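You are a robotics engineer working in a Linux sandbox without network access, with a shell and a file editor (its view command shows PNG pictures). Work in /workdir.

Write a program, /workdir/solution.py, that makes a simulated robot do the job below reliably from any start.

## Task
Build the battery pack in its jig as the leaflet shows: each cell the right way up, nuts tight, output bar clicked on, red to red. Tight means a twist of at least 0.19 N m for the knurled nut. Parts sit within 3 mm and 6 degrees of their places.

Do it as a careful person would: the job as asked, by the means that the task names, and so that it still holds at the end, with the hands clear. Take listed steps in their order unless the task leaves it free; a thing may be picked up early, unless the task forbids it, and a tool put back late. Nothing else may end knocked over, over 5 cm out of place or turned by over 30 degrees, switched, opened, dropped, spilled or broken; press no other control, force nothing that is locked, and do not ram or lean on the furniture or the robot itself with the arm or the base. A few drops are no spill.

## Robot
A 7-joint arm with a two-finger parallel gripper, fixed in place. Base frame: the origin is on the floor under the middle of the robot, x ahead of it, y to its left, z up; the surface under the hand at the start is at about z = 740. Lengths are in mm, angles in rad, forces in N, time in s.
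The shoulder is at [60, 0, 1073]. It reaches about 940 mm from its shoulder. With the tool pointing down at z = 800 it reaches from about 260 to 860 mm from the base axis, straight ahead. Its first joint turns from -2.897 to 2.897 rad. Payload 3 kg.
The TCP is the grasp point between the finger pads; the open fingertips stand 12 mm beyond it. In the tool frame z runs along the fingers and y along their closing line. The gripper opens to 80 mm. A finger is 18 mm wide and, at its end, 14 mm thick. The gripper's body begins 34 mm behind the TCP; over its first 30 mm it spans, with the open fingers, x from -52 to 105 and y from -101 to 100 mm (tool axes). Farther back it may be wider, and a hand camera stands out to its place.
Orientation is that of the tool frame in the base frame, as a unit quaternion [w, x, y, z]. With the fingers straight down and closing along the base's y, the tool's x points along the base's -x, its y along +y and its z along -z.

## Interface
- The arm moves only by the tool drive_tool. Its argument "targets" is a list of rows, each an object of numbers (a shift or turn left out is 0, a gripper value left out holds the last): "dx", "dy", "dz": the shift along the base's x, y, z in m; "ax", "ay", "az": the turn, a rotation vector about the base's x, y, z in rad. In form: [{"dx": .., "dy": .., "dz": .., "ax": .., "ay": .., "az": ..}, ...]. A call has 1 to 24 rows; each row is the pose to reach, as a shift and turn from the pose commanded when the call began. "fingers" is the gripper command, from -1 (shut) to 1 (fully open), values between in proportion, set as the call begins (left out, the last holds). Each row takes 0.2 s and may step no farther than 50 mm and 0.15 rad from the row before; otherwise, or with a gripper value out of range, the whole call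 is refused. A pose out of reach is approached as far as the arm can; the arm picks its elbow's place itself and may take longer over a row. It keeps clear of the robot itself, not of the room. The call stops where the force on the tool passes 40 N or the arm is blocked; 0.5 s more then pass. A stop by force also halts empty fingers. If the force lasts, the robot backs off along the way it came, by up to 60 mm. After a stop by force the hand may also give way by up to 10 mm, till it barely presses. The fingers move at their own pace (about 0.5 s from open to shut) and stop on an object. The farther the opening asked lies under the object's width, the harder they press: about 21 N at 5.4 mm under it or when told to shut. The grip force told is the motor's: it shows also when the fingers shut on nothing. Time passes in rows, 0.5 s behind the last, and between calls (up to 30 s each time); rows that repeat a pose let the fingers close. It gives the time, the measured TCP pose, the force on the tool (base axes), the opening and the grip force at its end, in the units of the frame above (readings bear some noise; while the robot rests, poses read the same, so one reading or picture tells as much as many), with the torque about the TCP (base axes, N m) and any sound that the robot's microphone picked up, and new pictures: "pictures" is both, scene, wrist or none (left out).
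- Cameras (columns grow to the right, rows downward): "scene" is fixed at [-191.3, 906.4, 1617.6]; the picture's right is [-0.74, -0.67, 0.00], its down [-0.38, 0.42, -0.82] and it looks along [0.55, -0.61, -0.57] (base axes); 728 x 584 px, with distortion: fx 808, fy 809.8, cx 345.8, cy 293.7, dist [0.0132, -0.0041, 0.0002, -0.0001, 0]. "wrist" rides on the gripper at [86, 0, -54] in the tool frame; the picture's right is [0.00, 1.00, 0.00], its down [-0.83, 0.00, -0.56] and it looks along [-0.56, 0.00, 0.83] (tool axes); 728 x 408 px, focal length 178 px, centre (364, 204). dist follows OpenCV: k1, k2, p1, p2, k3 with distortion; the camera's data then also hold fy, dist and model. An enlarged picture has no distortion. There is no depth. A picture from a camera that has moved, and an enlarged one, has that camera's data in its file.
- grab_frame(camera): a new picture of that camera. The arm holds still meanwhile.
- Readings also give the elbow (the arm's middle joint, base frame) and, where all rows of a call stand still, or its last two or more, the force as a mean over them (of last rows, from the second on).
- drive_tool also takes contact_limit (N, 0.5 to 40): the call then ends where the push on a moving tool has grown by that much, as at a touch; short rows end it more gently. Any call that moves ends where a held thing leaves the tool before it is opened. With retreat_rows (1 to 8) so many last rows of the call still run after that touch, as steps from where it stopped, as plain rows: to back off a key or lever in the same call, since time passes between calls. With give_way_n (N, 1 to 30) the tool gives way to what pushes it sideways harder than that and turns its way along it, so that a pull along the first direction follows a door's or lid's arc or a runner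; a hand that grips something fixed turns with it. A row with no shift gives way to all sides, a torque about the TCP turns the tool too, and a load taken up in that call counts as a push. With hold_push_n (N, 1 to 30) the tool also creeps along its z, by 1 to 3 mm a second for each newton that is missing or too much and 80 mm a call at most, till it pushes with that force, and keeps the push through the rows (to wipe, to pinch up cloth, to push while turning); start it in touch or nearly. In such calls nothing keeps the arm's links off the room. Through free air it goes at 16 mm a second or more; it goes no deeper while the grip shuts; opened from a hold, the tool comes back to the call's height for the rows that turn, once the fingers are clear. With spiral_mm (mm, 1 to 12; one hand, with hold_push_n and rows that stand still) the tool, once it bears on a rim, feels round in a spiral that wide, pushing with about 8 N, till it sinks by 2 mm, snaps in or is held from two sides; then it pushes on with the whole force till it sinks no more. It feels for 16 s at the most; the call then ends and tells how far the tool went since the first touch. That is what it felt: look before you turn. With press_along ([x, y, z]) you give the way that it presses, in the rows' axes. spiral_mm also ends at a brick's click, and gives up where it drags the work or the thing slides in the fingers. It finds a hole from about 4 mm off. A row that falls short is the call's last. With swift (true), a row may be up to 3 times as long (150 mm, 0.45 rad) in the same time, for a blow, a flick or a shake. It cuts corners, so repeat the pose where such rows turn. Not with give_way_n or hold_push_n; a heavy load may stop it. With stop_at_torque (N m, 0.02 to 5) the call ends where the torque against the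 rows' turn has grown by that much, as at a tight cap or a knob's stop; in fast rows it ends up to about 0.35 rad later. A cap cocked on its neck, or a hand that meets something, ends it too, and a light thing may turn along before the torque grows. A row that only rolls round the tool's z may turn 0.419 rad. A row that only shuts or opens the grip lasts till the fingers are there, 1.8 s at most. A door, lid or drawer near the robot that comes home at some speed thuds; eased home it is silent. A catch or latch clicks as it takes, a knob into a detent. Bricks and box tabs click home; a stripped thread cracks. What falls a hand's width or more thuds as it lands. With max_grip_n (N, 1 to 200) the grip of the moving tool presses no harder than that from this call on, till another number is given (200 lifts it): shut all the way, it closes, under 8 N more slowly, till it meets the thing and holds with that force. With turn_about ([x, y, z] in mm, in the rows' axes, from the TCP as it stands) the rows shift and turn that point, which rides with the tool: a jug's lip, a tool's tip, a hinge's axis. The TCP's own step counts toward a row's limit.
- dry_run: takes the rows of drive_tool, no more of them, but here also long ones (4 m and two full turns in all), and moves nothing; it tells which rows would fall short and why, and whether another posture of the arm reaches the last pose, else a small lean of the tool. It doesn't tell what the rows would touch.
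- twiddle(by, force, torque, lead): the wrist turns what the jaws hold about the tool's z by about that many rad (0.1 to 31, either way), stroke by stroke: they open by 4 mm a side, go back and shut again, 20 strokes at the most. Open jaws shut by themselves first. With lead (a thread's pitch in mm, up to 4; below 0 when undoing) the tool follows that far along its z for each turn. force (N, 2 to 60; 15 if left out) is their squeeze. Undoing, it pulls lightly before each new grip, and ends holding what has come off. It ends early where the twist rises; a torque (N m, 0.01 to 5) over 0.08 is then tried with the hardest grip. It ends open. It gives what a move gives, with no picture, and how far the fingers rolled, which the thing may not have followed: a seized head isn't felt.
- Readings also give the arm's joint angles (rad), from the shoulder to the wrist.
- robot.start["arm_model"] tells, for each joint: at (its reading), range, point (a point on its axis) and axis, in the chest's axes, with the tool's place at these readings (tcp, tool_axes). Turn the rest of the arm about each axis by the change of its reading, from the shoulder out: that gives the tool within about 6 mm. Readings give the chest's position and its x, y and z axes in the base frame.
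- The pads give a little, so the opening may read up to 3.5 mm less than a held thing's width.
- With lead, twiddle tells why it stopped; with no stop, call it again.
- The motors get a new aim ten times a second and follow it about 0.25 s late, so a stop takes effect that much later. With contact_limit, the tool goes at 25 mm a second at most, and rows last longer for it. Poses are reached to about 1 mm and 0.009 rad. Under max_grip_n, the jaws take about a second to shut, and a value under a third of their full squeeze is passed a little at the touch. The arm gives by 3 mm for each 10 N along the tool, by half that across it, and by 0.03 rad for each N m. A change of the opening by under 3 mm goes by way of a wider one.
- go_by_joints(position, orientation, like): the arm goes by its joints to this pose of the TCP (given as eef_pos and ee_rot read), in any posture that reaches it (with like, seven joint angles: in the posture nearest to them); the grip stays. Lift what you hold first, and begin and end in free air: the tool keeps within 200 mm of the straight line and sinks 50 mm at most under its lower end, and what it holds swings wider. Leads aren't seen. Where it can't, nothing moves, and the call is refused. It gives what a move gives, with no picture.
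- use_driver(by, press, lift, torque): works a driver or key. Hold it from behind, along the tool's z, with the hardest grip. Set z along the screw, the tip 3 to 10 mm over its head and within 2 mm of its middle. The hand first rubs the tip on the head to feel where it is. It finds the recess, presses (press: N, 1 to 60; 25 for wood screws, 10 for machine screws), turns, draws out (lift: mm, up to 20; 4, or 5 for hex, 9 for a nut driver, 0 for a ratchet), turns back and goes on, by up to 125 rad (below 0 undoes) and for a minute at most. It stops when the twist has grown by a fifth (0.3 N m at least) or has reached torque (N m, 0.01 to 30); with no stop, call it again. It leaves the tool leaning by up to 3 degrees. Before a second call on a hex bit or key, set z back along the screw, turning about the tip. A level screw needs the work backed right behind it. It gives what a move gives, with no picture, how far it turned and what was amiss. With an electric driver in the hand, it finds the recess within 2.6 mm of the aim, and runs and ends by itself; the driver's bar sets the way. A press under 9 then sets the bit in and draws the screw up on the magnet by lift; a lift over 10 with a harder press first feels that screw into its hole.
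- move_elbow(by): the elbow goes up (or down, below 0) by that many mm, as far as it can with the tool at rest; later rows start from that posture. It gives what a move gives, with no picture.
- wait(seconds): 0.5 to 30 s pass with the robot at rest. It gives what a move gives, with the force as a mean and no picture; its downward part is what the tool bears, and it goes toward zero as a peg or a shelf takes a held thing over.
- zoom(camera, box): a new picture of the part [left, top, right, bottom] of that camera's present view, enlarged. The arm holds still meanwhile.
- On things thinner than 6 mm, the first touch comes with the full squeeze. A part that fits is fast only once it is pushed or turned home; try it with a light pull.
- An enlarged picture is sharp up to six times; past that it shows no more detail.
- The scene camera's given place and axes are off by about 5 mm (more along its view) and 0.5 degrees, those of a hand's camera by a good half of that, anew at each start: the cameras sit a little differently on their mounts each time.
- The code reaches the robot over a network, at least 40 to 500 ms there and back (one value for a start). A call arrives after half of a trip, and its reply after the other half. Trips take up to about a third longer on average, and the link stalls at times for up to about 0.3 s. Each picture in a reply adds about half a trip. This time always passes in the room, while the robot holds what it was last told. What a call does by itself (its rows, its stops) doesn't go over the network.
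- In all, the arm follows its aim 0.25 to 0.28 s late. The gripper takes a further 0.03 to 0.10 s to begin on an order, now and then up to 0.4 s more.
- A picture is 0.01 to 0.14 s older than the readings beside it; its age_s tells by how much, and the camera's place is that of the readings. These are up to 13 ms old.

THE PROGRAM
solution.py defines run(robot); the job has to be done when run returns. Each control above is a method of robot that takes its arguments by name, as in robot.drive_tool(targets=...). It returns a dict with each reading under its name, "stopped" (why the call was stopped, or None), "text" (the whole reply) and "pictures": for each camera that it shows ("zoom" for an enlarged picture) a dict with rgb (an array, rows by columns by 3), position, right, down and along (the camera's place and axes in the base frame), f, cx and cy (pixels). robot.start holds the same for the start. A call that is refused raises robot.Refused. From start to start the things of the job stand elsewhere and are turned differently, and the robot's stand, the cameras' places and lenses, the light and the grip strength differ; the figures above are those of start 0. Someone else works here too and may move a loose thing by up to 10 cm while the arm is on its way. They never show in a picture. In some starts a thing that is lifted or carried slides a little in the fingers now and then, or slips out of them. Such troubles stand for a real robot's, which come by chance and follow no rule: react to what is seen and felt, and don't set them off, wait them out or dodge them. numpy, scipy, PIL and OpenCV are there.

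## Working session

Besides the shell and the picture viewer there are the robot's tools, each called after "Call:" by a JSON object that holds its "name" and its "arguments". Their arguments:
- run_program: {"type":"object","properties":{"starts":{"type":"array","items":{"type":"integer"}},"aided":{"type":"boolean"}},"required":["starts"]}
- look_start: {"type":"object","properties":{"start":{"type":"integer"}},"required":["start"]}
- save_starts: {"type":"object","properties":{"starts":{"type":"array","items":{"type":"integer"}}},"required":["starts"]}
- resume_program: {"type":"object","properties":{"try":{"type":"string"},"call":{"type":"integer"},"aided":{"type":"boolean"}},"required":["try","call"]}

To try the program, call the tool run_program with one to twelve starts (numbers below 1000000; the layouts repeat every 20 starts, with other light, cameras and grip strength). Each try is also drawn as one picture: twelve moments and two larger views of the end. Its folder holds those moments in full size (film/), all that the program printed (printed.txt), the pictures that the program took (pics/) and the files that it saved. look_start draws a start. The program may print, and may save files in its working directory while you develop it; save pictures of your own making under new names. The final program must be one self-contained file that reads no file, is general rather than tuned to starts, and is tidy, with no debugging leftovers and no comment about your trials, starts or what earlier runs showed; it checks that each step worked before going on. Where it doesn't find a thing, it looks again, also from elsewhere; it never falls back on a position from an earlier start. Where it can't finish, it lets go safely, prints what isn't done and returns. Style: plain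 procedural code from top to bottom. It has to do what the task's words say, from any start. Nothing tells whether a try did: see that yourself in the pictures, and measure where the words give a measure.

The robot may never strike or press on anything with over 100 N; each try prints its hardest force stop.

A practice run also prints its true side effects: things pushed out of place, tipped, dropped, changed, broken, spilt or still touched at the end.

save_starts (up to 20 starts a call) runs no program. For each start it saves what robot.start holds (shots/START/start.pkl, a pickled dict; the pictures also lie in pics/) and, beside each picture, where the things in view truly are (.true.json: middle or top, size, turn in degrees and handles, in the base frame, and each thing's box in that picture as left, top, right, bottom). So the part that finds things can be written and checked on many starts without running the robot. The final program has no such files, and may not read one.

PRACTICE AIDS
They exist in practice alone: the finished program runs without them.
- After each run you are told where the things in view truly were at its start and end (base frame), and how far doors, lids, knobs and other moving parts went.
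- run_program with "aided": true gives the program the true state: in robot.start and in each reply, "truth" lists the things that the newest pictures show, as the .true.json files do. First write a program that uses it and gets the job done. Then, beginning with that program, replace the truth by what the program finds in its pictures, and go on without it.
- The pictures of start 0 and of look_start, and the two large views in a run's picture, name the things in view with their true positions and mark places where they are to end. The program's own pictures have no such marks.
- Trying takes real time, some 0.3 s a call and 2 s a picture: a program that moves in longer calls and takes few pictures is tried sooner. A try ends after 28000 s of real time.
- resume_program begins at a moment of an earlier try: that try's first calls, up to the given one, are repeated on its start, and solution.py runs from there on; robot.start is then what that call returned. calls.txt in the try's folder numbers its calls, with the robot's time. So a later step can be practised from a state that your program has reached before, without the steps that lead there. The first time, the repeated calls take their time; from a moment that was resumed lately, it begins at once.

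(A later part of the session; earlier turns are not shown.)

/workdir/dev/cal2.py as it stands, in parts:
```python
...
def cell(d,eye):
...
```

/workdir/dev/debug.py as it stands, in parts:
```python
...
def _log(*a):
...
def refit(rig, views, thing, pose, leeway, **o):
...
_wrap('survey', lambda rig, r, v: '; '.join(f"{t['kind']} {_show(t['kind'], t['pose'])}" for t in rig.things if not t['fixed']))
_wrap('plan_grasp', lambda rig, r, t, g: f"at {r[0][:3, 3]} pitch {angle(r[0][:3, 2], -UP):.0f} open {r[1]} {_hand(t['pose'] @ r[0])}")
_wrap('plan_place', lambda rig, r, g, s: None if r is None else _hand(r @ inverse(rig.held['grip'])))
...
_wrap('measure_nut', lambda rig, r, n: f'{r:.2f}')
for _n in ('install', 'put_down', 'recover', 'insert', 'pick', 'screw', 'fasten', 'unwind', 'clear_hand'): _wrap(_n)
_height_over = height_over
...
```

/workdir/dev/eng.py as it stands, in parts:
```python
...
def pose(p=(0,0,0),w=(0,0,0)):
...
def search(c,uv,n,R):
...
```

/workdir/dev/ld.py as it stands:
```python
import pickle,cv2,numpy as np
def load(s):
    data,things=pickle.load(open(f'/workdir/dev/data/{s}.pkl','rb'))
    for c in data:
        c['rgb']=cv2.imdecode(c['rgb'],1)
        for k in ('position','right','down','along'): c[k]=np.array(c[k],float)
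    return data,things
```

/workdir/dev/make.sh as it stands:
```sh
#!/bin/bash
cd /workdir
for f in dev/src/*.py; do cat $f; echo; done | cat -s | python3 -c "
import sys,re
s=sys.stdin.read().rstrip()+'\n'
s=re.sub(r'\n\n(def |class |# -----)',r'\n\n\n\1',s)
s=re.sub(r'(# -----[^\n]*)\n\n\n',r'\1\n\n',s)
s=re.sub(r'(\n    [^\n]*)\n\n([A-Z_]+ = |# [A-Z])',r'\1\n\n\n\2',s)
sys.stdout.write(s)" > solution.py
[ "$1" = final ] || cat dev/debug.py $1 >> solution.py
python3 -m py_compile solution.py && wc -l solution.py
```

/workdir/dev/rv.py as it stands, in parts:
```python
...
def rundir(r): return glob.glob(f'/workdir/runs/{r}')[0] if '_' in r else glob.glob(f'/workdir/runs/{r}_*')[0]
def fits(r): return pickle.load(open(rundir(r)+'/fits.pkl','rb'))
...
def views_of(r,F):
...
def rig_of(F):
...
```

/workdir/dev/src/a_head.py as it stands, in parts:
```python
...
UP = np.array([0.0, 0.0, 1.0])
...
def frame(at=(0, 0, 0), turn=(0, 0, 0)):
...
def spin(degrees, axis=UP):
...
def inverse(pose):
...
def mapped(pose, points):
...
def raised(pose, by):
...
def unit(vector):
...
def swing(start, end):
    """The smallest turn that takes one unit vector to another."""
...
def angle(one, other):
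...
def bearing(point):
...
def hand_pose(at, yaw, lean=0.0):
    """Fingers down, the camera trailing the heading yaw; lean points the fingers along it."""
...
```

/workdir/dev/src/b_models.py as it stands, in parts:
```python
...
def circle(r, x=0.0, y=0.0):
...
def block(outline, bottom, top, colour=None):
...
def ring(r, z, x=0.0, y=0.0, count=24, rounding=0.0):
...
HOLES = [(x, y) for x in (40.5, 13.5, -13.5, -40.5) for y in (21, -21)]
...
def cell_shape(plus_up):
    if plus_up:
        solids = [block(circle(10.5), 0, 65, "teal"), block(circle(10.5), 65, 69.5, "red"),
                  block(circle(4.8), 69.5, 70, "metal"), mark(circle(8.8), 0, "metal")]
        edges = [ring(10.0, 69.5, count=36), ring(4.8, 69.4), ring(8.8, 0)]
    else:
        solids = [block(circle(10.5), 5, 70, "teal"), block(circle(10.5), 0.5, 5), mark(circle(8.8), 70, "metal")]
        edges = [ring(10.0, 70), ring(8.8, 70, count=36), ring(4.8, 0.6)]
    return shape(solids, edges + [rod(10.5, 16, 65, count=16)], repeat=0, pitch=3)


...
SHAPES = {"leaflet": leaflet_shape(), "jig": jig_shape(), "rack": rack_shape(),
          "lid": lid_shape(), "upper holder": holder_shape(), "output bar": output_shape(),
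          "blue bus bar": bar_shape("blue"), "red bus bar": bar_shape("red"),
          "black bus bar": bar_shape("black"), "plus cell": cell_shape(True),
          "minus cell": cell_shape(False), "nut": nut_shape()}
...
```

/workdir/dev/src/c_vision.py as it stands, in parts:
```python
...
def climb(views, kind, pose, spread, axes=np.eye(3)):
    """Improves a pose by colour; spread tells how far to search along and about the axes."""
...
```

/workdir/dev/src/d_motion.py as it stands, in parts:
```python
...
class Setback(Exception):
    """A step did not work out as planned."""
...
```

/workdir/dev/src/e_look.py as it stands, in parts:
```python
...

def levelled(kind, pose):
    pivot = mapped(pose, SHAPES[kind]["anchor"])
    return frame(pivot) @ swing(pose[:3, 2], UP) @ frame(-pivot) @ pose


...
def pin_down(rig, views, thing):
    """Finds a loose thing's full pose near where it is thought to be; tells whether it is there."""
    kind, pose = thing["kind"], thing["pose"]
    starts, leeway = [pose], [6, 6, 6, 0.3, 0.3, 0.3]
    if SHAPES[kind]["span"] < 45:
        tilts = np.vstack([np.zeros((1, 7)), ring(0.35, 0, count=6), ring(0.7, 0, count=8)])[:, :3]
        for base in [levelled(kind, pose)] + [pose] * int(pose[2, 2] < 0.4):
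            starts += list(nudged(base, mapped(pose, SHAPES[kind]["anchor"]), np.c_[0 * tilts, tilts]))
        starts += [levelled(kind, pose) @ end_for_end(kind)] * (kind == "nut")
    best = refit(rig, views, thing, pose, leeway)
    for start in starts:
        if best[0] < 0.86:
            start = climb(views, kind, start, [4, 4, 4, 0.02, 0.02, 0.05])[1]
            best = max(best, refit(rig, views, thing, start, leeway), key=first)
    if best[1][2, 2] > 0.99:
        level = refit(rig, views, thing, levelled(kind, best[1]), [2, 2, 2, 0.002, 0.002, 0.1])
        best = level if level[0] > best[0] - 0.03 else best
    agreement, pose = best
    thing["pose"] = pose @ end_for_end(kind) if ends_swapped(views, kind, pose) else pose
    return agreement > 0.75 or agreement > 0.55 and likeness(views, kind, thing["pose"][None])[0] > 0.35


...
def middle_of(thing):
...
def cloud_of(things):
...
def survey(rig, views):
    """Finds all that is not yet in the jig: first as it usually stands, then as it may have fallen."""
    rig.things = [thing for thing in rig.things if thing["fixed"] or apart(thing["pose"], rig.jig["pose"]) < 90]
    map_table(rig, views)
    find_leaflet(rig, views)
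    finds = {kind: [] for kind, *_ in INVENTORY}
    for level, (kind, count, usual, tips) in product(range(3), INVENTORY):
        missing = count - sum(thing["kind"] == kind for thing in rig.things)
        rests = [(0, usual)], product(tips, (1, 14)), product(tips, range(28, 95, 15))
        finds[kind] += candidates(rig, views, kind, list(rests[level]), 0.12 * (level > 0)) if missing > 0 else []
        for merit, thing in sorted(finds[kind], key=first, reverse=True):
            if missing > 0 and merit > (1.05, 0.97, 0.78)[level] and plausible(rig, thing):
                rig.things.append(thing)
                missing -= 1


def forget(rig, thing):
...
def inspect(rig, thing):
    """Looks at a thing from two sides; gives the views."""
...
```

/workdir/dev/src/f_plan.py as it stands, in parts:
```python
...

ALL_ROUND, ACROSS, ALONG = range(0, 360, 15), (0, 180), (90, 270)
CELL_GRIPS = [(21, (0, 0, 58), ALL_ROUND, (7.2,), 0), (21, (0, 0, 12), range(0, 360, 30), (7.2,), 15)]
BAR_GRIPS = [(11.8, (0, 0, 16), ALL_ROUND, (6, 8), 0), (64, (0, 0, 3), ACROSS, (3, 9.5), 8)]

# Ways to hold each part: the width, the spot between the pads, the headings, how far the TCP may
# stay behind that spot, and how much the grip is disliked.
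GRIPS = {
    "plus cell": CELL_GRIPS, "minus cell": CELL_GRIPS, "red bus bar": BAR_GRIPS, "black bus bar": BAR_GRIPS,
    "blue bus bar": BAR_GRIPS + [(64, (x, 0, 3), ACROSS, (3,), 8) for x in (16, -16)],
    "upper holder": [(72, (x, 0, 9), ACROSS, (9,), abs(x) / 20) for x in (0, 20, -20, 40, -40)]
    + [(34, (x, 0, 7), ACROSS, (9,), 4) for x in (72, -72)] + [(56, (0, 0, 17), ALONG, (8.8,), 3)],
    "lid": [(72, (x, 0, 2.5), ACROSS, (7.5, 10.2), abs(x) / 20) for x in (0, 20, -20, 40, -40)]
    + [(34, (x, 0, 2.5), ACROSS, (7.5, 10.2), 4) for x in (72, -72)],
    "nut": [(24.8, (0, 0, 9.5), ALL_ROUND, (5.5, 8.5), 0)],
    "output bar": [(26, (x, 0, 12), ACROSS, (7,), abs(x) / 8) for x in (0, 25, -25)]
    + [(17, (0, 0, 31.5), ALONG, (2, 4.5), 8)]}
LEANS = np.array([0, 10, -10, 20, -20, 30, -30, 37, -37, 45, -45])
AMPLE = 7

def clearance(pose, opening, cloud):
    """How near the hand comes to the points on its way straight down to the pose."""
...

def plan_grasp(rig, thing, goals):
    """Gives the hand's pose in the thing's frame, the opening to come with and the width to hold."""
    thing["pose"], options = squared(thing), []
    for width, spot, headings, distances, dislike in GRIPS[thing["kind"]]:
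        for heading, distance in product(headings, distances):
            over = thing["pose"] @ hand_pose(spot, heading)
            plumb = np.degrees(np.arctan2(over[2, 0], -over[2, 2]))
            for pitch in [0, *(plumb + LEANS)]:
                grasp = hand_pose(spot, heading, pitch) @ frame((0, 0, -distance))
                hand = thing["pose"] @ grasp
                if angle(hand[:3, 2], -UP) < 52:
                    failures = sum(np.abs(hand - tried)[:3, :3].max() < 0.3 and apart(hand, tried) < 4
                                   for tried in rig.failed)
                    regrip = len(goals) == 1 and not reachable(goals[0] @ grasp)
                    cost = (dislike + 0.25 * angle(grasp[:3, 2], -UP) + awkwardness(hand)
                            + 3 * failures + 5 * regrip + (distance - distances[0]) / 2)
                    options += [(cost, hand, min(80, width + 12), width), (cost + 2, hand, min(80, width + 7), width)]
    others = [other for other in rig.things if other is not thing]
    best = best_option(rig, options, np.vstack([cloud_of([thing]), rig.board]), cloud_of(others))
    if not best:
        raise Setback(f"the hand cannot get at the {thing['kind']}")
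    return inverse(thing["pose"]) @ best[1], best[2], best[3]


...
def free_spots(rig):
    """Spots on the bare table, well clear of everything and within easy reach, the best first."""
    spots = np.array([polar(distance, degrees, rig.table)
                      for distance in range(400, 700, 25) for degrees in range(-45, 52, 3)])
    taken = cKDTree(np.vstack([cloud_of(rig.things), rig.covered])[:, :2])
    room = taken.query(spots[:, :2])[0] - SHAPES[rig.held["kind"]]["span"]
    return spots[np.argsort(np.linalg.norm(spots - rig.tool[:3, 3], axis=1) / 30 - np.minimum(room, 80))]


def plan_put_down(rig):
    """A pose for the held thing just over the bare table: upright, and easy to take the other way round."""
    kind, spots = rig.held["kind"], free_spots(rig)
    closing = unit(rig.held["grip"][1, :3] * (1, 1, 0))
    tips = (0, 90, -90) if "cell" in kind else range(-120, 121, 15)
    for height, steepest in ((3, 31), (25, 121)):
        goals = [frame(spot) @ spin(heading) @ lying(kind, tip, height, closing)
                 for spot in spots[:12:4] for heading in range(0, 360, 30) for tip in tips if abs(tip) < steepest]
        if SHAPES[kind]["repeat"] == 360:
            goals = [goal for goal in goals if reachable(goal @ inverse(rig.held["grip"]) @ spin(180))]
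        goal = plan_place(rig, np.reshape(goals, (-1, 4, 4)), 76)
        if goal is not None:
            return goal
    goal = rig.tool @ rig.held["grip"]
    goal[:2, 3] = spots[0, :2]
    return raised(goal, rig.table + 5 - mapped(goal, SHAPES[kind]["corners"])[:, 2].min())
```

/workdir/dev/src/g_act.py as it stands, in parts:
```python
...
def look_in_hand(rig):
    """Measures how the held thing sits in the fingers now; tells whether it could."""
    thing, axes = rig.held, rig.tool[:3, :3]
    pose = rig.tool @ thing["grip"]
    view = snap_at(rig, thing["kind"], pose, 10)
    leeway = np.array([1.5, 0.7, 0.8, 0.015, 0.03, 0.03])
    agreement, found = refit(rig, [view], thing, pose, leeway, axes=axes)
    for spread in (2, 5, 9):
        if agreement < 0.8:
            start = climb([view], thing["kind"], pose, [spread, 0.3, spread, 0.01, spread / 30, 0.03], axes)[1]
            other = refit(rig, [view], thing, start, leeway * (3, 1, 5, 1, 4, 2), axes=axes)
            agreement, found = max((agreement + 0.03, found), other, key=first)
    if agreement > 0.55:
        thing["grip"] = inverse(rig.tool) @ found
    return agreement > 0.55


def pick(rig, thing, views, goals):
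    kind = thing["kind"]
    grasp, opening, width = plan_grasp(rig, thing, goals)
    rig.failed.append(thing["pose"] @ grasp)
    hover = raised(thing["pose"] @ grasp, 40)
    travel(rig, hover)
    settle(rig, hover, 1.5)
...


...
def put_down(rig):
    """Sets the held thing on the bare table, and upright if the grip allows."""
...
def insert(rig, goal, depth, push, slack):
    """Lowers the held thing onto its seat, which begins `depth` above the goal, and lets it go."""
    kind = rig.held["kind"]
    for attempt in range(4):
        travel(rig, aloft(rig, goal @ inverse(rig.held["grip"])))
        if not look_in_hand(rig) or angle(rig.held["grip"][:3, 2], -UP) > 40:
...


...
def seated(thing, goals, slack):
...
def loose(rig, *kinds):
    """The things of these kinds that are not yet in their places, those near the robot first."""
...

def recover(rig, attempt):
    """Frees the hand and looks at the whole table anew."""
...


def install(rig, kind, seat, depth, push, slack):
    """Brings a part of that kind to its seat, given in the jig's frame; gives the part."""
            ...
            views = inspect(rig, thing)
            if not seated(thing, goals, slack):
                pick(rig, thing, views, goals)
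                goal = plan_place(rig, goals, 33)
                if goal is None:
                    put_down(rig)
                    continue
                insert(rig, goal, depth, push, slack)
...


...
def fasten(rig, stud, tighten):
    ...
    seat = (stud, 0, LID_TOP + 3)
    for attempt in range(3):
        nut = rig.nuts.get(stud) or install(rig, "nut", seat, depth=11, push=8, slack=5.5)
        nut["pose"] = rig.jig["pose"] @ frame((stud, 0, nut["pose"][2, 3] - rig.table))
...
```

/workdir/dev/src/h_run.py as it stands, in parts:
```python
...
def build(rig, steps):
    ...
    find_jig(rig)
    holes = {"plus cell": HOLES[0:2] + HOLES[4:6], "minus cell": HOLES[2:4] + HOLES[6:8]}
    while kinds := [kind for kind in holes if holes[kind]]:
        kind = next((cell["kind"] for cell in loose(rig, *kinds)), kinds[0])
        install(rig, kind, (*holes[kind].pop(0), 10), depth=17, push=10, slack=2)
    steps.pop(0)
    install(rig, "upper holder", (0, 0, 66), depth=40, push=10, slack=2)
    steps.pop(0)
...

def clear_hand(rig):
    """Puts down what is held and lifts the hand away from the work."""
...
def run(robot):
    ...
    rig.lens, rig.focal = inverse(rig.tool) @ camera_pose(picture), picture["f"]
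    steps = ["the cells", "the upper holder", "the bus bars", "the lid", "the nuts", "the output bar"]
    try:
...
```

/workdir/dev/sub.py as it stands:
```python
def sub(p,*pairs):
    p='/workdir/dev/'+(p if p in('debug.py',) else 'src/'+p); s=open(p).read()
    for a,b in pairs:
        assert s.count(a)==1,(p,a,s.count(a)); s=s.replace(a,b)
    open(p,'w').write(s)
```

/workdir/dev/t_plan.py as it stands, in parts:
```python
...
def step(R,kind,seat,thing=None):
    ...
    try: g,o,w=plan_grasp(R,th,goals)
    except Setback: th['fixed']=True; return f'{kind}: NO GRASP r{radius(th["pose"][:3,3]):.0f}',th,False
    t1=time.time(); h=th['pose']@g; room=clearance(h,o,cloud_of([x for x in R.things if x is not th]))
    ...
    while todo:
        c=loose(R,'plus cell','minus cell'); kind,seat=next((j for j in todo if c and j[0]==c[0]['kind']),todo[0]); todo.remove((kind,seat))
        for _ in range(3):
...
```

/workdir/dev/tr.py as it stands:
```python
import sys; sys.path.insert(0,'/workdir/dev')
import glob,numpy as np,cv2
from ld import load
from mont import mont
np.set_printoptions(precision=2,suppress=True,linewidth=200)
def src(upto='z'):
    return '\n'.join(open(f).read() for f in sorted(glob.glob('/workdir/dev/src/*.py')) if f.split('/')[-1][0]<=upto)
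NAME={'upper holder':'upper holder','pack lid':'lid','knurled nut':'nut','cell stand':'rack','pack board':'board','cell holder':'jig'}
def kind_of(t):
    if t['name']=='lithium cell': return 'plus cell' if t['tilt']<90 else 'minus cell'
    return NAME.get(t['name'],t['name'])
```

View /tmp/a.png

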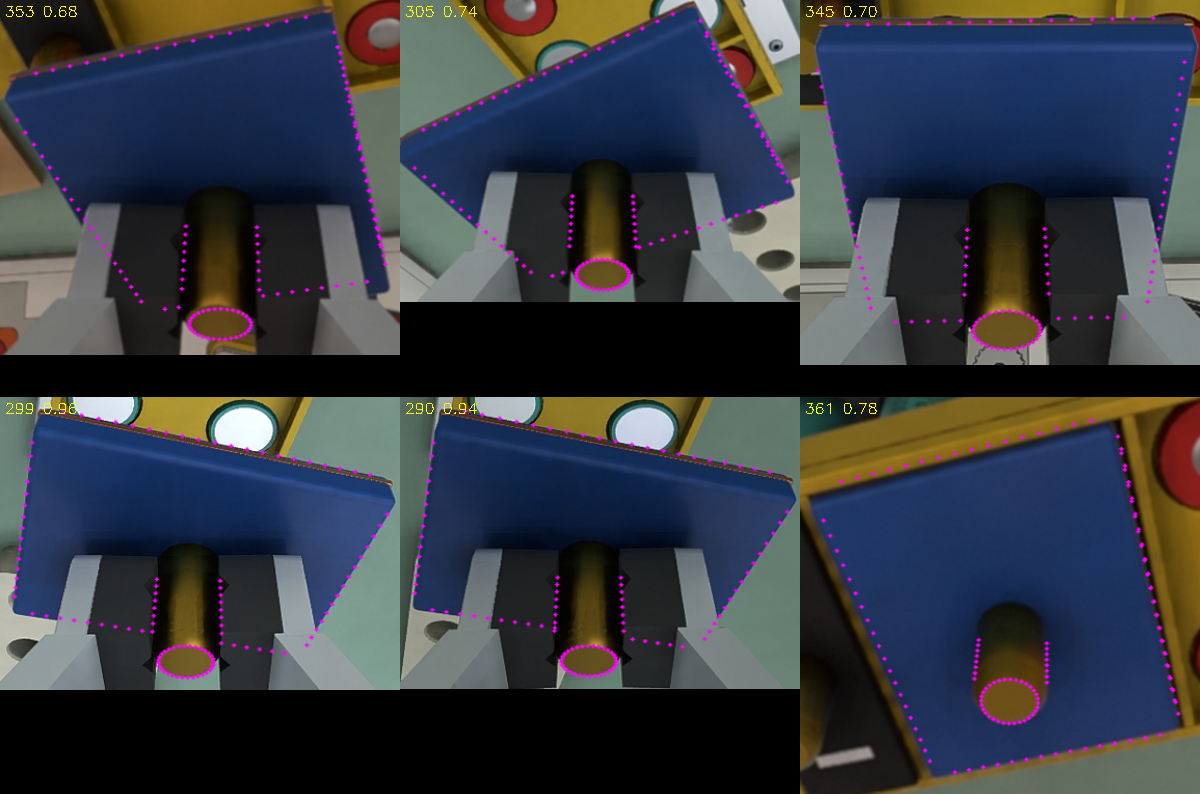

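```bash
cd /workdir; python3 - <<'E'
import sys; sys.path.insert(0,'dev')
from sub import sub
s=open('dev/src/f_plan.py').read()
old=s[s.index('ALL_ROUND, ACROSS'):s.index('LEANS =')]
sub('f_plan.py',
(old,'''ALL_ROUND, ACROSS, ALONG = range(0, 360, 15), (0, 180), (90, 270)
CELL_GRIPS = [(21, frame((0, 0, 58)), ALL_ROUND, (7.2, 10), 0), (21, frame((0, 0, 12)), ACROSS, (7.2, 10), 15),
              (70, frame((0, 0, 35), (np.pi / 2, 0, 0)), ACROSS, (6, 10), 30)]
BAR_GRIPS = [(11.8, frame((0, 0, 16)), ALL_ROUND, (6, 8), 0), (64, frame((0, 0, 3)), ACROSS, (3, 9.5), 8)]

# Ways to hold each part: the width, the spot between the pads, the headings, how far the TCP may
# stay behind that spot, and how much the grip is disliked.
GRIPS = {
    "plus cell": CELL_GRIPS, "minus cell": CELL_GRIPS, "red bus bar": BAR_GRIPS, "black bus bar": BAR_GRIPS,
    "blue bus bar": BAR_GRIPS + [(64, frame((x, 0, 3)), ACROSS, (3,), 8) for x in (16, -16)],
    "upper holder": [(72, frame((x, 0, 9)), ACROSS, (9,), abs(x) / 20) for x in (0, 20, -20, 40, -40)]
    + [(34, frame((x, 0, 7)), ACROSS, (9,), 4) for x in (72, -72)] + [(56, frame((0, 0, 17)), ALONG, (8.8,), 3)],
    "lid": [(72, frame((x, 0, 2.5)), ACROSS, (7.5, 10.2), abs(x) / 20) for x in (0, 20, -20, 40, -40)]
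    + [(34, frame((x, 0, 2.5)), ACROSS, (7.5, 10.2), 5) for x in (72, -72)],
    "nut": [(24.8, frame((0, 0, 9.5)), ALL_ROUND, (5.5, 8.5), 0)],
    "output bar": [(26, frame((x, 0, 12)), ACROSS, (7,), abs(x) / 8) for x in (0, 25, -25)]
    + [(17, frame((0, 0, 31.5)), ALONG, (2, 4.5), 8)]}
'''),
('''def plan_grasp(rig, thing, goals):
    """Gives the hand's pose in the thing's frame, the opening to come with and the width to hold."""''',
'''def plan_grasp(rig, thing, goals=(), ignored=()):
    """Gives the hand's pose in the thing's frame, the opening to come with and the width to hold; or None."""'''),
('over = thing["pose"] @ hand_pose(spot, heading)','over = thing["pose"] @ spot @ hand_pose((0, 0, 0), heading)'),
('grasp = hand_pose(spot, heading, pitch) @','grasp = spot @ hand_pose((0, 0, 0), heading, pitch) @'),
('''    others = [other for other in rig.things if other is not thing]
''','''    others = [other for other in rig.things if other["kind"] not in ignored or other["fixed"]]
    others = [other for other in others if other is not thing]
'''),
('''    if not best:
        raise Setback(f"the hand cannot get at the {thing['kind']}")
    return inverse(thing["pose"]) @ best[1], best[2], best[3]
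''','''    return best and (inverse(thing["pose"]) @ best[1], best[2], best[3])
'''),
('np.minimum(room, 80)','np.minimum(room, 50)'),
('''    goal = rig.tool @ rig.held["grip"]
''','''    goal = spin(bearing(spots[0]) - bearing(rig.tool[:3, 3])) @ rig.tool @ rig.held["grip"]
'''))
sub('g_act.py',
('''def pick(rig, thing, views, goals):
    kind = thing["kind"]
    grasp, opening, width = plan_grasp(rig, thing, goals)
''','''def pick(rig, thing, views, plan):
    """Takes a thing as planned, after a last look at it, and lifts it a little."""
    kind = thing["kind"]
    if not plan:
        raise Setback(f"the hand cannot get at the {kind}")
    grasp, opening, width = plan
'''),
('''            if not seated(thing, goals, slack):
                pick(rig, thing, views, goals)
''','''            if not seated(thing, goals, slack):
                plan = plan_grasp(rig, thing, goals)
                if not plan and clear_way(rig, thing):
                    continue
                pick(rig, thing, views, plan)
'''),
('''def recover(rig, attempt):''','''def clear_way(rig, thing):
    """Moves aside a loose part that keeps the hand from getting at the thing; tells whether there was one."""
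    plan = plan_grasp(rig, thing, ignored=GRIPS)
    if plan:
        hand, others = thing["pose"] @ plan[0], [other for other in loose(rig, *GRIPS) if other is not thing]
        other = min(others, key=lambda other: clearance(hand, plan[1], cloud_of([other])))
        pick(rig, other, inspect(rig, other), plan_grasp(rig, other))
        put_down(rig)
    return bool(plan)


def recover(rig, attempt):'''),
('''            start = climb([view], thing["kind"], pose, [spread, 0.3, spread, 0.01, spread / 30, 0.03], axes)[1]
            other = refit(rig, [view], thing, start, leeway * (3, 1, 5, 1, 4, 2), axes=axes)
            agreement, found = max((agreement + 0.03, found), other, key=first)
    if agreement > 0.55:
        thing["grip"] = inverse(rig.tool) @ found
    return agreement > 0.55
''','''            other = climb([view], thing["kind"], pose, spread * np.array([1, 0.05, 1, 0.002, 0.03, 0.015]), axes)
            for _ in range(2):
                other = refit(rig, [view], thing, other[1], leeway * (3, 1, 5, 1, 4, 3), axes=axes)
            if other[0] > agreement + 0.03:
                agreement, found = other
    if agreement > 0.45:
        thing["grip"] = inverse(rig.tool) @ found
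    return agreement > 0.45
'''))
sub('h_run.py',
('''    holes = {"plus cell": HOLES[0:2] + HOLES[4:6], "minus cell": HOLES[2:4] + HOLES[6:8]}
    while kinds := [kind for kind in holes if holes[kind]]:
        kind = next((cell["kind"] for cell in loose(rig, *kinds)), kinds[0])
        install(rig, kind, (*holes[kind].pop(0), 10), depth=17, push=10, slack=2)
    steps.pop(0)
''','''    for kind, holes in (("plus cell", HOLES[0:2] + HOLES[4:6]), ("minus cell", HOLES[2:4] + HOLES[6:8])):
        for x, y in holes:
            install(rig, kind, (x, y, 10), depth=17, push=10, slack=2)
        steps.pop(0)
'''),
('''    steps = ["the cells", "the upper holder", "the bus bars", "the lid", "the nuts", "the output bar"]''',
'''    steps = ["the plus-up cells", "the minus-up cells", "the upper holder", "the bus bars", "the lid",
             "the nuts", "the output bar"]'''))
sub('b_models.py',
('edges = [ring(10.0, 69.5, count=36), ring(4.8, 69.4), ring(8.8, 0)]','edges = [ring(10.0, 69.5, count=36), ring(4.8, 69.4), ring(10.5, 65), ring(10, 0, count=16), ring(8.8, 0)]'),
('edges = [ring(10.0, 70), ring(8.8, 70, count=36), ring(4.8, 0.6)]','edges = [ring(10.0, 70), ring(8.8, 70, count=36), ring(10.5, 5), ring(10, 0.5, count=16), ring(4.8, 0.6)]'))
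sub('e_look.py',
('''def levelled(kind, pose):
    pivot = mapped(pose, SHAPES[kind]["anchor"])
    return frame(pivot) @ swing(pose[:3, 2], UP) @ frame(-pivot) @ pose''','''def levelled(kind, pose, axis=UP):
    pivot = mapped(pose, SHAPES[kind]["anchor"])
    return frame(pivot) @ swing(pose[:3, 2], axis) @ frame(-pivot) @ pose'''),
('''    if best[1][2, 2] > 0.99:
        level = refit(rig, views, thing, levelled(kind, best[1]), [2, 2, 2, 0.002, 0.002, 0.1])
        best = level if level[0] > best[0] - 0.03 else best
''','''    for axis in (UP, unit(best[1][:3, 2] * (1, 1, 0))):
        if angle(best[1][:3, 2], axis) < 14:
            level = refit(rig, views, thing, levelled(kind, best[1], axis), [2, 2, 2, 0.002, 0.002, 0.1])
            best = level if level[0] > best[0] - 0.03 else best
'''),
('range(28, 95, 15)','range(28, 110, 15)'))
s=open('dev/debug.py').read()
s=s.replace('''lambda rig, r, t, g: f"at''','''lambda rig, r, t, *g: r and f"at''').replace("'unwind', 'clear_hand'","'unwind', 'clear_hand', 'clear_way'")
open('dev/debug.py','w').write(s)
s=open('dev/t_plan.py').read()
s=s.replace("except Setback: th['fixed']=True;","except TypeError:\n        p=plan_grasp(R,th,ignored=GRIPS)\n        if p:\n            o=min([x for x in loose(R,*GRIPS) if x is not th],key=lambda o:clearance(th['pose']@p[0],p[1],cloud_of([o]))); at=o['pose'][:3,3].copy(); g,_,w=plan_grasp(R,o); o.update(grip=inverse(g),width=w); R.held=o; forget(R,o); R.tool=o['pose']@g; o['pose']=plan_put_down(R); R.things.append(o); R.held=None; return f'CLEAR {o[\"kind\"]} {at.round()} to {o[\"pose\"][:3,3].round()}',th,True\n        th['fixed']=True;")
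s=s.replace("c=loose(R,'plus cell','minus cell'); kind,seat=next((j for j in todo if c and j[0]==c[0]['kind']),todo[0])","kind,seat=next((j for j in todo if j[0]=='plus cell'),todo[0])").replace("range(3):\n            txt","range(4):\n            txt")
open('dev/t_plan.py','w').write(s)
E
cat > dev/t_pin2.py <<'E'
import sys,time; sys.path.insert(0,'/workdir/dev')
from rv import *
for r in sys.argv[2:]:
    L=open(rundir(r)+'/log.txt').read(); seen=set(); out=[]
    for F in fits(r):
        key=tuple(v['n'] for v in F['views'])
        if F['who']!='pin_down' or key in seen or not re.search(sys.argv[1],F['kind']): continue
        seen.add(key); W=views_of(r,F); th=dict(kind=F['kind'],pose=F['start'],fixed=False); rig=rig_of(F)
        m=re.search(r'fit pin_down \[%d, %d\].* err \[([^\]]*)\] true tilt (\S+)'%key,L); c=mapped(F['pose'],SHAPES[F['kind']]['middle'])-np.array(m[1].split(),float)
        ok=pin_down(rig,W,th); a=refit(rig,W,th,th['pose'],[1e-3]*6,search=.5)[0]; e=middle_of(th)-c
        out.append(f"{key[1]} {F['kind'][:4]}{'' if ok else ' FAIL'} a{a*100:.0f} e{np.hypot(*e[:2]):.1f}/{e[2]:.1f} t{angle(th['pose'][:3,2],UP):.0f}/{m[2]}")
    print(r,'; '.join(out))
E
export OMP_NUM_THREADS=1; (python3 dev/t_plan.py 2 3 7 10 12 17 | sed 's/lid w72 x20 z10 p0 l0 c7;\?//; s/ c7//g' > /tmp/p1.txt 2>&1 & (python3 dev/t_hand.py 020_start7 020_start10;  python3 dev/t_pin2.py 'cell|bus' 020_start10 020_start7 020_start17 020_start11) > /tmp/p2.txt 2>&1; wait); cat /tmp/p1.txt /tmp/p2.txt
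```

```text
2 upper w72 x-23 z17 p20 l20 PUTDOWN tilt 0 lean 20 at [428. 409.] 0s; black w12 x0 z22 p0 l10; red b w12 x0 z22 p0 l20;  nut w25 x-1 z15 p10 l10
3 plus  w21 x-2 z65 p20 l20; minus w21 x-2 z65 p20 l20 PUTDOWN tilt 0 lean 20 at [524. 418.] 0s; upper w34 x-74 z16 p10 l10; blue  w12 x0 z22 p0 l0 c4; 
7 upper w34 x72 z16 p0 l0; blue  w12 x0 z22 p0 l6; lid w34 x-72 z10 p0 l0
10 minus w21 x-1 z65 p10 l10 PUTDOWN tilt 0 lean 10 at [690. 242.] 0s; blue  w12 x1 z22 p10 l10 (3+0s); red b w12 x0 z22 p0 l8; 
12 plus  w21 x-2 z65 p20 l20; black w12 x-0 z22 p0 l7; 
17 plus  w21 x-1 z65 p10 l10; plus  w21 x-3 z64 p30 l30; plus  w21 x-4 z64 p37 l37 PUTDOWN tilt 0 lean 37 at [461. 446.] 0s; minus w21 x-1 z65 p10 l10 PUTDOWN tilt 0 lean 10 at [469. 505.] 0s;  nut w25 x-3 z17 p22 l20
020_start7 plu 74 e1.4/1; min 82 e1.6/1; min 83 e1.6/1; plu 84 e1.7/1; min 89 e2.1/2; plu 73 e1.0/0; plu 73 e0.7/0; min 81 e1.4/1; upp 86 e1.0/-0; bla 91 e1.5/1; bla 90 e1.1/0; blu 66 e0.5/0; red 84 e1.2/0; lid 94 e1.6/-0; nut 92 e0.7/0; nut 83 e0.4/1; out 78 e0.8/-1
020_start10 plu 81 e0.2/0; plu 90 e0.5/1; min 88 e0.8/-0; min 92 e0.1/0; plu 87 e0.7/0; min 97 e0.5/1; plu 85 e0.8/-0; min 87 e1.1/1; min 88 e1.0/0; min 81 e0.1/0; min 95 e0.7/0; min 96 e0.3/0; min 90 e0.6/1; upp 92 e0.4/-0; bla 86 e0.5/-0; blu 84 e0.9/-0; red 94 e0.6/0; lid 95 e1.0/-0; nut 91 e0.4/-1; nut 90 e0.2/0; out 85 e0.1/-0
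020_start10 30 plus a82 e0.7/0.3 t1/0; 56 plus a86 e0.4/0.4 t0/0; 81 minu a97 e0.7/-0.0 t0/180; 104 minu a96 e0.4/0.7 t0/180; 125 plus a87 e1.0/0.3 t0/0; 151 minu a94 e0.8/0.5 t0/180; 178 plus a85 e1.0/0.3 t0/0; 201 minu a94 e1.2/0.5 t0/180; 229 minu a71 e0.3/-0.3 t90/90; 249 minu a76 e0.4/0.0 t90/90; 269 minu a68 e0.4/-0.4 t90/90; 291 minu a94 e0.5/0.2 t0/180; 347 blac a98 e0.1/0.4 t0/0; 375 blue a96 e0.5/2.0 t0/0; 403 red  a94 e0.2/0.4 t8/8
020_start7 30 plus a77 e0.7/0.7 t1/0; 57 minu a81 e1.0/0.7 t0/180; 83 minu a80 e1.3/0.7 t0/180; 108 plus a77 e1.2/1.1 t0/0; 135 minu a80 e1.3/0.6 t0/180; 162 minu a80 e0.8/0.7 t0/180; 190 plus a82 e1.3/0.8 t0/0; 218 plus a75 e0.2/0.2 t0/0; 240 minu a76 e0.3/0.9 t0/180; 293 blac a91 e1.1/1.0 t0/0; 317 blac a67 e0.3/1.0 t10/13; 341 blue a86 e1.2/2.1 t6/6; 365 red  a97 e0.5/0.9 t0/0
020_start17 31 plus a85 e1.0/0.7 t0/0; 59 minu a95 e1.2/0.4 t0/180; 83 minu a94 e1.3/0.4 t0/180; 108 minu a93 e1.3/0.4 t0/180; 135 minu a91 e1.1/0.6 t0/180; 164 plus a81 e1.1/0.7 t0/0; 191 plus a79 e1.2/0.7 t0/0; 210 plus a83 e1.3/0.4 t0/0; 235 plus a79 e0.9/0.3 t0/0; 254 plus a81 e1.0/0.6 t0/0; 309 blac a99 e0.3/0.6 t0/0; 334 blue a98 e0.7/1.3 t0/0; 357 red  a92 e0.9/1.3 t0/0
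020_start11 30 plus a80 e0.7/0.8 t1/0; 59 plus a81 e0.7/0.8 t1/0; 82 minu a85 e0.6/0.4 t0/180; 105 minu a89 e0.3/0.9 t0/180; 131 minu a88 e0.7/0.6 t0/180; 157 plus a79 e0.3/1.2 t0/0; 180 plus a80 e0.5/0.9 t0/0; 208 minu a86 e0.3/0.2 t0/180; 264 blac a93 e0.5/0.5 t0/0; 292 blue a76 e0.7/4.6 t9/7; 318 red  a93 e1.0/0.7 t0/0; 344 red  a97 e0.0/0.7 t0/0
```

```bash
cd /workdir; cat dev/t_dims.py; python3 dev/rv.py /tmp/a.png 4 330 020_start7:look_in_hand:plus 020_start10:look_in_hand:258 020_start10:look_in_hand:280 020_start10:pin_down:269; python3 -c "
import cv2; im=cv2.imread('/tmp/a.png'); cv2.imwrite('/tmp/a.png',im[:660])"
```

```text
import sys,os; sys.path.insert(0,'/workdir/dev')
from rv import *
import rv
def cases(kind,runs,whos):
    for r in runs:
        f=f'/workdir/dev/data/mount_{r}.p'; M=pickle.load(open(f,'rb')) if os.path.exists(f) else None
        for who in whos:
            for F in best(r,who,kind):
                if F['agree']<0.6 or (who=='pick' and len(F['views'])<3) or (who=='look_back' and F['kind']!=kind): continue
                V=views_of(r,F); pose=F['pose']
                for v in V:
                    if M is not None:
                        new=camera_pose(picture(r,v['n']))@M
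                        if len(V)==1: pose=new@inverse(v['pose'])@pose
                        v['pose']=new
                rig=rig_of(F); a,p=refit(rig,V,dict(kind=kind),pose,[3,3,3,.05,.05,.05] if len(V)>1 else F['leeway'],**{k:x for k,x in F['o'].items() if k=='axes'})
                yield r,who,V,p,a
def analyse(kind,runs,whos):
    model=SHAPES[kind]; G=model['groups']; full=model['edges']; C=list(cases(kind,runs,whos)); n=len(G)
    print(kind,len(C),{w:round(float(np.mean([c[4] for c in C if c[1]==w] or [0])),2) for w in whos})
    A=[];B=[];stat=np.zeros((n,3))
    for ci,(r,who,V,p,a) in enumerate(C):
        piv=mapped(p,model['anchor'])
        for gi,g in enumerate(G):
            for v in V:
                model['edges']=np.vstack([g,g]) if len(g)<14 else g
                rows,off,found,scale=edge_equations(v,kind,p,1.0,piv)
                if not len(rows): continue
                # recover sample geometry
                eye=v['pose'][:3,3]; S=edges_seen(kind,mapped(inverse(p),eye)); P=mapped(p,S[:,:3]); vis=framed(v,pixels(v,P),4)
                for place,solids in v['blockers']:
                    vis&=~hidden(mapped(inverse(place),P),mapped(inverse(place),eye),solids,-0.7)
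                S=S[vis]; c=g[:,:3].mean(0); t=S[:,3:6]
                if abs(t[0,2])>0.9: out=unit((S[:,:3]-c)*(1,1,0))
                else:
                    out=np.cross(t,UP); sg=np.sign(((S[:,:3]-c)*out).sum(1)+1e-6*(S[:,:3]*out).sum(1)); out=out*sg[:,None]
                pull=rows[:,:3]@p[:3,:3]
                J=np.zeros((len(S),2*n+6*len(C))); J[:,2*gi]=(pull*out).sum(1); J[:,2*gi+1]=pull[:,2]; J[:,2*n+6*ci:2*n+6*ci+6]=rows
                A.append(J[found]); B.append(off[found]); stat[gi]+=(len(S),found.sum(),(found&(abs(off)<1.1)).sum())
        model['edges']=full
    A=np.vstack(A);B=np.concatenate(B)
    lee=np.concatenate([[0.7]*(2*n)]+[[1,1,1,.02,.02,.02] if len(c[2])>1 else [.7,.7,.7,.01,.01,.01] for c in C])
    x=robust_step(A,B,0.7,np.diag(lee**-2.),np.zeros(len(lee)))
    for gi,g in enumerate(G):
        if stat[gi,0]: print(f'  g{gi} z {g[:,2].min():.1f}-{g[:,2].max():.1f} ext {np.abs(g[:,:2]-g[:,:2].mean(0)).max(0).round(1)} at {g[:,:2].mean(0).round()} rnd {g[0,6]} n {stat[gi,0]:.0f} found {stat[gi,1]/stat[gi,0]:.2f} agree {stat[gi,2]/stat[gi,0]:.2f}  dr {x[2*gi]:+.2f} dz {x[2*gi+1]:+.2f}')
if __name__=='__main__':
    runs=sys.argv[1].split(',')
    for k in sys.argv[2:]: analyse(k,runs,('pick','look_in_hand','look_back','measure_nut'))
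```

View /tmp/a.png

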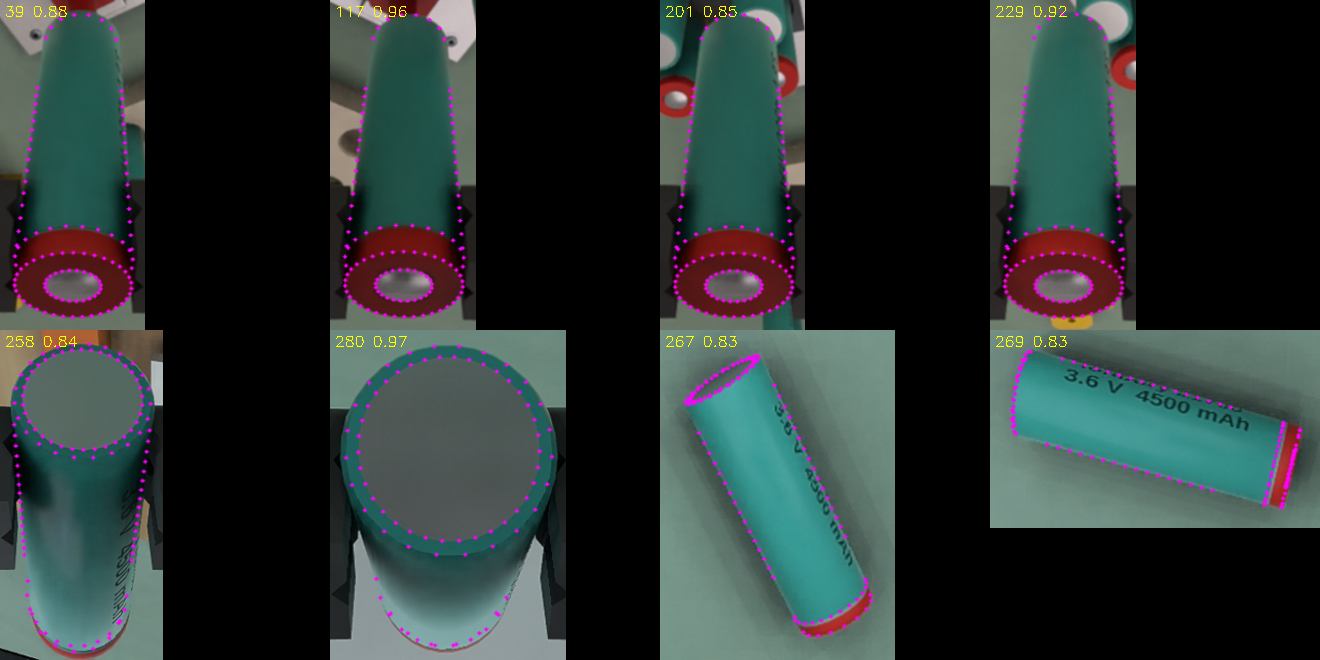

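```bash
cd /workdir; export OMP_NUM_THREADS=1; python3 dev/t_dims.py 020_start7,020_start10,020_start11,020_start13 "plus cell" > /tmp/p1.txt 2>&1 & python3 dev/t_dims.py 020_start7,020_start10,020_start11,020_start13 "minus cell" > /tmp/p2.txt 2>&1; wait; cat /tmp/p1.txt /tmp/p2.txt
```

```text
plus cell 48 {'pick': 0.74, 'look_in_hand': 0.81, 'look_back': 0.77, 'measure_nut': 0.0}
  g0 z 69.5-69.5 ext [10. 10.] at [ 0. -0.] rnd 0.0 n 2759 found 1.00 agree 0.78  dr +0.07 dz -0.01
  g1 z 69.4-69.4 ext [4.8 4.8] at [-0. -0.] rnd 0.0 n 1920 found 1.00 agree 0.89  dr +0.04 dz -0.17
  g2 z 65.0-65.0 ext [10.4 10.4] at [-0.  0.] rnd 0.0 n 1059 found 1.00 agree 0.36  dr -0.13 dz +0.37
  g3 z 0.0-0.0 ext [9.8 9.8] at [-0. -0.] rnd 0.0 n 343 found 1.00 agree 0.72  dr +0.30 dz +0.28
  g5 z 18.9-62.1 ext [0. 0.] at [0. 0.] rnd 10.5 n 2350 found 1.00 agree 0.77  dr +0.01 dz +0.00
minus cell 57 {'pick': 0.82, 'look_in_hand': 0.89, 'look_back': 0.93, 'measure_nut': 0.0}
  g0 z 70.0-70.0 ext [9.9 9.9] at [-0. -0.] rnd 0.0 n 2226 found 0.99 agree 0.72  dr +0.03 dz -0.02
  g1 z 70.0-70.0 ext [8.8 8.8] at [-0. -0.] rnd 0.0 n 3431 found 1.00 agree 0.95  dr +0.03 dz -0.05
  g2 z 5.0-5.0 ext [10.4 10.4] at [-0.  0.] rnd 0.0 n 464 found 0.99 agree 0.63  dr -0.07 dz -0.95
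  g3 z 0.5-0.5 ext [9.8 9.8] at [-0. -0.] rnd 0.0 n 244 found 1.00 agree 0.67  dr +0.01 dz -0.25
  g4 z 0.6-0.6 ext [4.8 4.8] at [-0. -0.] rnd 0.0 n 48 found 1.00 agree 0.44  dr -0.11 dz -0.53
  g5 z 18.9-62.1 ext [0. 0.] at [0. 0.] rnd 10.5 n 2798 found 1.00 agree 0.85  dr +0.07 dz +0.00
```

```bash
cd /workdir; python3 - <<'E'
import sys; sys.path.insert(0,'dev')
from sub import sub
sub('b_models.py',('ring(10.5, 65), ring(10, 0, count=16)','ring(10.4, 65.9, count=16), ring(10.25, 0.3, count=16)'),
('ring(10.5, 5), ring(10, 0.5, count=16)','ring(10.4, 4, count=16), ring(10, 0.4, count=16)'),
('block(circle(10.5), 0, 65, "teal"), block(circle(10.5), 65, 69.5, "red")','block(circle(10.5), 0, 66, "teal"), block(circle(10.5), 66, 69.5, "red")'),
('block(circle(10.5), 5, 70, "teal"), block(circle(10.5), 0.5, 5)','block(circle(10.5), 4, 70, "teal"), block(circle(10.5), 0.5, 4)'))
E
export OMP_NUM_THREADS=1; python3 dev/t_dims.py 020_start7,020_start10,020_start11,020_start13 "plus cell" > /tmp/p1.txt 2>&1 & python3 dev/t_dims.py 020_start7,020_start10,020_start11,020_start13 "minus cell" > /tmp/p2.txt 2>&1; wait; cat /tmp/p1.txt /tmp/p2.txt; python3 dev/t_hand.py 020_start7 020_start13 | cut -c1-170 & python3 dev/t_pin2.py cell 020_start10 020_start7; wait
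```

```text
plus cell 48 {'pick': 0.79, 'look_in_hand': 0.86, 'look_back': 0.85, 'measure_nut': 0.0}
  g0 z 69.5-69.5 ext [10. 10.] at [ 0. -0.] rnd 0.0 n 2760 found 1.00 agree 0.76  dr +0.05 dz +0.04
  g1 z 69.4-69.4 ext [4.8 4.8] at [-0. -0.] rnd 0.0 n 1920 found 1.00 agree 0.93  dr +0.03 dz -0.12
  g2 z 65.9-65.9 ext [10.2 10.2] at [-0.  0.] rnd 0.0 n 693 found 1.00 agree 0.69  dr -0.05 dz -0.48
  g3 z 0.3-0.3 ext [10.1 10.1] at [-0. -0.] rnd 0.0 n 364 found 1.00 agree 0.83  dr +0.18 dz +0.14
  g5 z 18.9-62.1 ext [0. 0.] at [0. 0.] rnd 10.5 n 2349 found 1.00 agree 0.77  dr +0.01 dz +0.00
minus cell 57 {'pick': 0.82, 'look_in_hand': 0.92, 'look_back': 0.93, 'measure_nut': 0.0}
  g0 z 70.0-70.0 ext [9.9 9.9] at [-0. -0.] rnd 0.0 n 2227 found 0.99 agree 0.72  dr +0.03 dz -0.03
  g1 z 70.0-70.0 ext [8.8 8.8] at [-0. -0.] rnd 0.0 n 3431 found 1.00 agree 0.95  dr +0.03 dz -0.05
  g2 z 4.0-4.0 ext [10.2 10.2] at [-0.  0.] rnd 0.0 n 298 found 1.00 agree 0.83  dr +0.05 dz -0.15
  g3 z 0.4-0.4 ext [9.8 9.8] at [-0. -0.] rnd 0.0 n 251 found 1.00 agree 0.77  dr +0.03 dz -0.24
  g4 z 0.6-0.6 ext [4.8 4.8] at [-0. -0.] rnd 0.0 n 48 found 1.00 agree 0.46  dr -0.07 dz -0.56
  g5 z 18.9-62.1 ext [0. 0.] at [0. 0.] rnd 10.5 n 2799 found 1.00 agree 0.85  dr +0.07 dz -0.00
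020_start7 plu 83 e1.6/1; min 85 e1.2/0; min 86 e1.2/1; plu 90 e1.7/1; min 90 e1.8/1; plu 80 e1.2/0; plu 84 e0.9/0; min 91 e1.4/1; upp 86 e1.0/-0; bla 91 e1.5/1; bla 90 e
020_start13 plu 91 e1.5/1; plu 90 e1.3/-0; min 90 e1.0/0; min 91 e0.8/1; min 96 e1.2/1; plu 92 e0.9/1; plu 87 e0.7/1; min 96 e1.0/1; upp 94 e1.0/0; bla 94 e0.9/-0; blu 94
020_start10 30 plus a84 e0.6/0.2 t0/0; 56 plus a86 e0.4/0.3 t0/0; 81 minu a97 e0.7/-0.0 t0/180; 104 minu a96 e0.4/0.7 t0/180; 125 plus a91 e1.0/0.3 t0/0; 151 minu a94 e0.7/0.5 t0/180; 178 plus a90 e1.0/0.2 t0/0; 201 minu a93 e1.2/0.5 t0/180; 229 minu a82 e0.3/-0.3 t90/90; 249 minu a87 e0.4/-0.1 t90/90; 269 minu a83 e0.4/-0.5 t90/90; 291 minu a95 e0.5/0.2 t0/180
020_start7 30 plus a83 e0.6/0.8 t0/0; 57 minu a82 e1.0/0.7 t0/180; 83 minu a81 e1.3/0.7 t0/180; 108 plus a84 e1.1/1.1 t0/0; 135 minu a81 e1.3/0.6 t0/180; 162 minu a82 e0.8/0.7 t0/180; 190 plus a87 e1.4/0.7 t0/0; 218 plus a84 e0.2/0.1 t0/0; 240 minu a74 e0.3/0.9 t0/180
```

```bash
cd /workdir; sed -i 's/ring(10.4, 65.9, count=16)/ring(10.4, 65.5, count=16)/' dev/src/b_models.py; cat > dev/x_drop.py <<'E'

_X = SimpleNamespace(rng=None, due=None, armed=False)
_drive0 = drive
def drive(rig, poses, **o):
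    if rig.held and _X.due is not None and 'fingers' not in o and 'hold_push_n' not in o:
        if _X.due < len(poses):
            k, _X.due = _X.due, None
            if k and (r := _drive0(rig, poses[:k], **o))['stopped']: return r
            _log('DROP', rig.held['kind'], rig.tool[:3, 3].round(), 'from jig', (rig.tool - rig.jig['pose'])[:3, 3].round())
            _drive0(rig, [rig.tool] * 2, fingers=float(min(1, (rig.gap + 14) / 40 - 1)))
            _drive0(rig, [raised(rig.tool, 0)] * 3)
            r = _drive0(rig, [rig.tool] * 4, fingers=-1.0); r['stopped'] = 'dropped'; return r
        _X.due -= len(poses)
    return _drive0(rig, poses, **o)
_pick0 = pick
def pick(rig, *a):
    _pick0(rig, *a)
    if _X.armed: _X.armed, _X.due = False, int(_X.rng.integers(2, 34))
_release0 = release
def release(rig):
    _X.due = None; _release0(rig)
_install0 = install
def install(rig, kind, *a, **k):
    _X.rng = _X.rng or np.random.default_rng(int(abs(rig.jig['pose'][:2, 3].sum() * 1000)))
    _X.armed, _X.due = _X.rng.random() < (0.3 if 'cell' in kind else 0.6), None
    try: return _install0(rig, kind, *a, **k)
    except Setback as e:
        print('GAVE UP', e); clear_hand(rig)
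        if kind == 'nut': return {'kind': 'nut', 'pose': np.eye(4)}
def screw(rig, nut, tighten): pass
E
dev/make.sh dev/x_drop.py
```

```text
1478 solution.py
```

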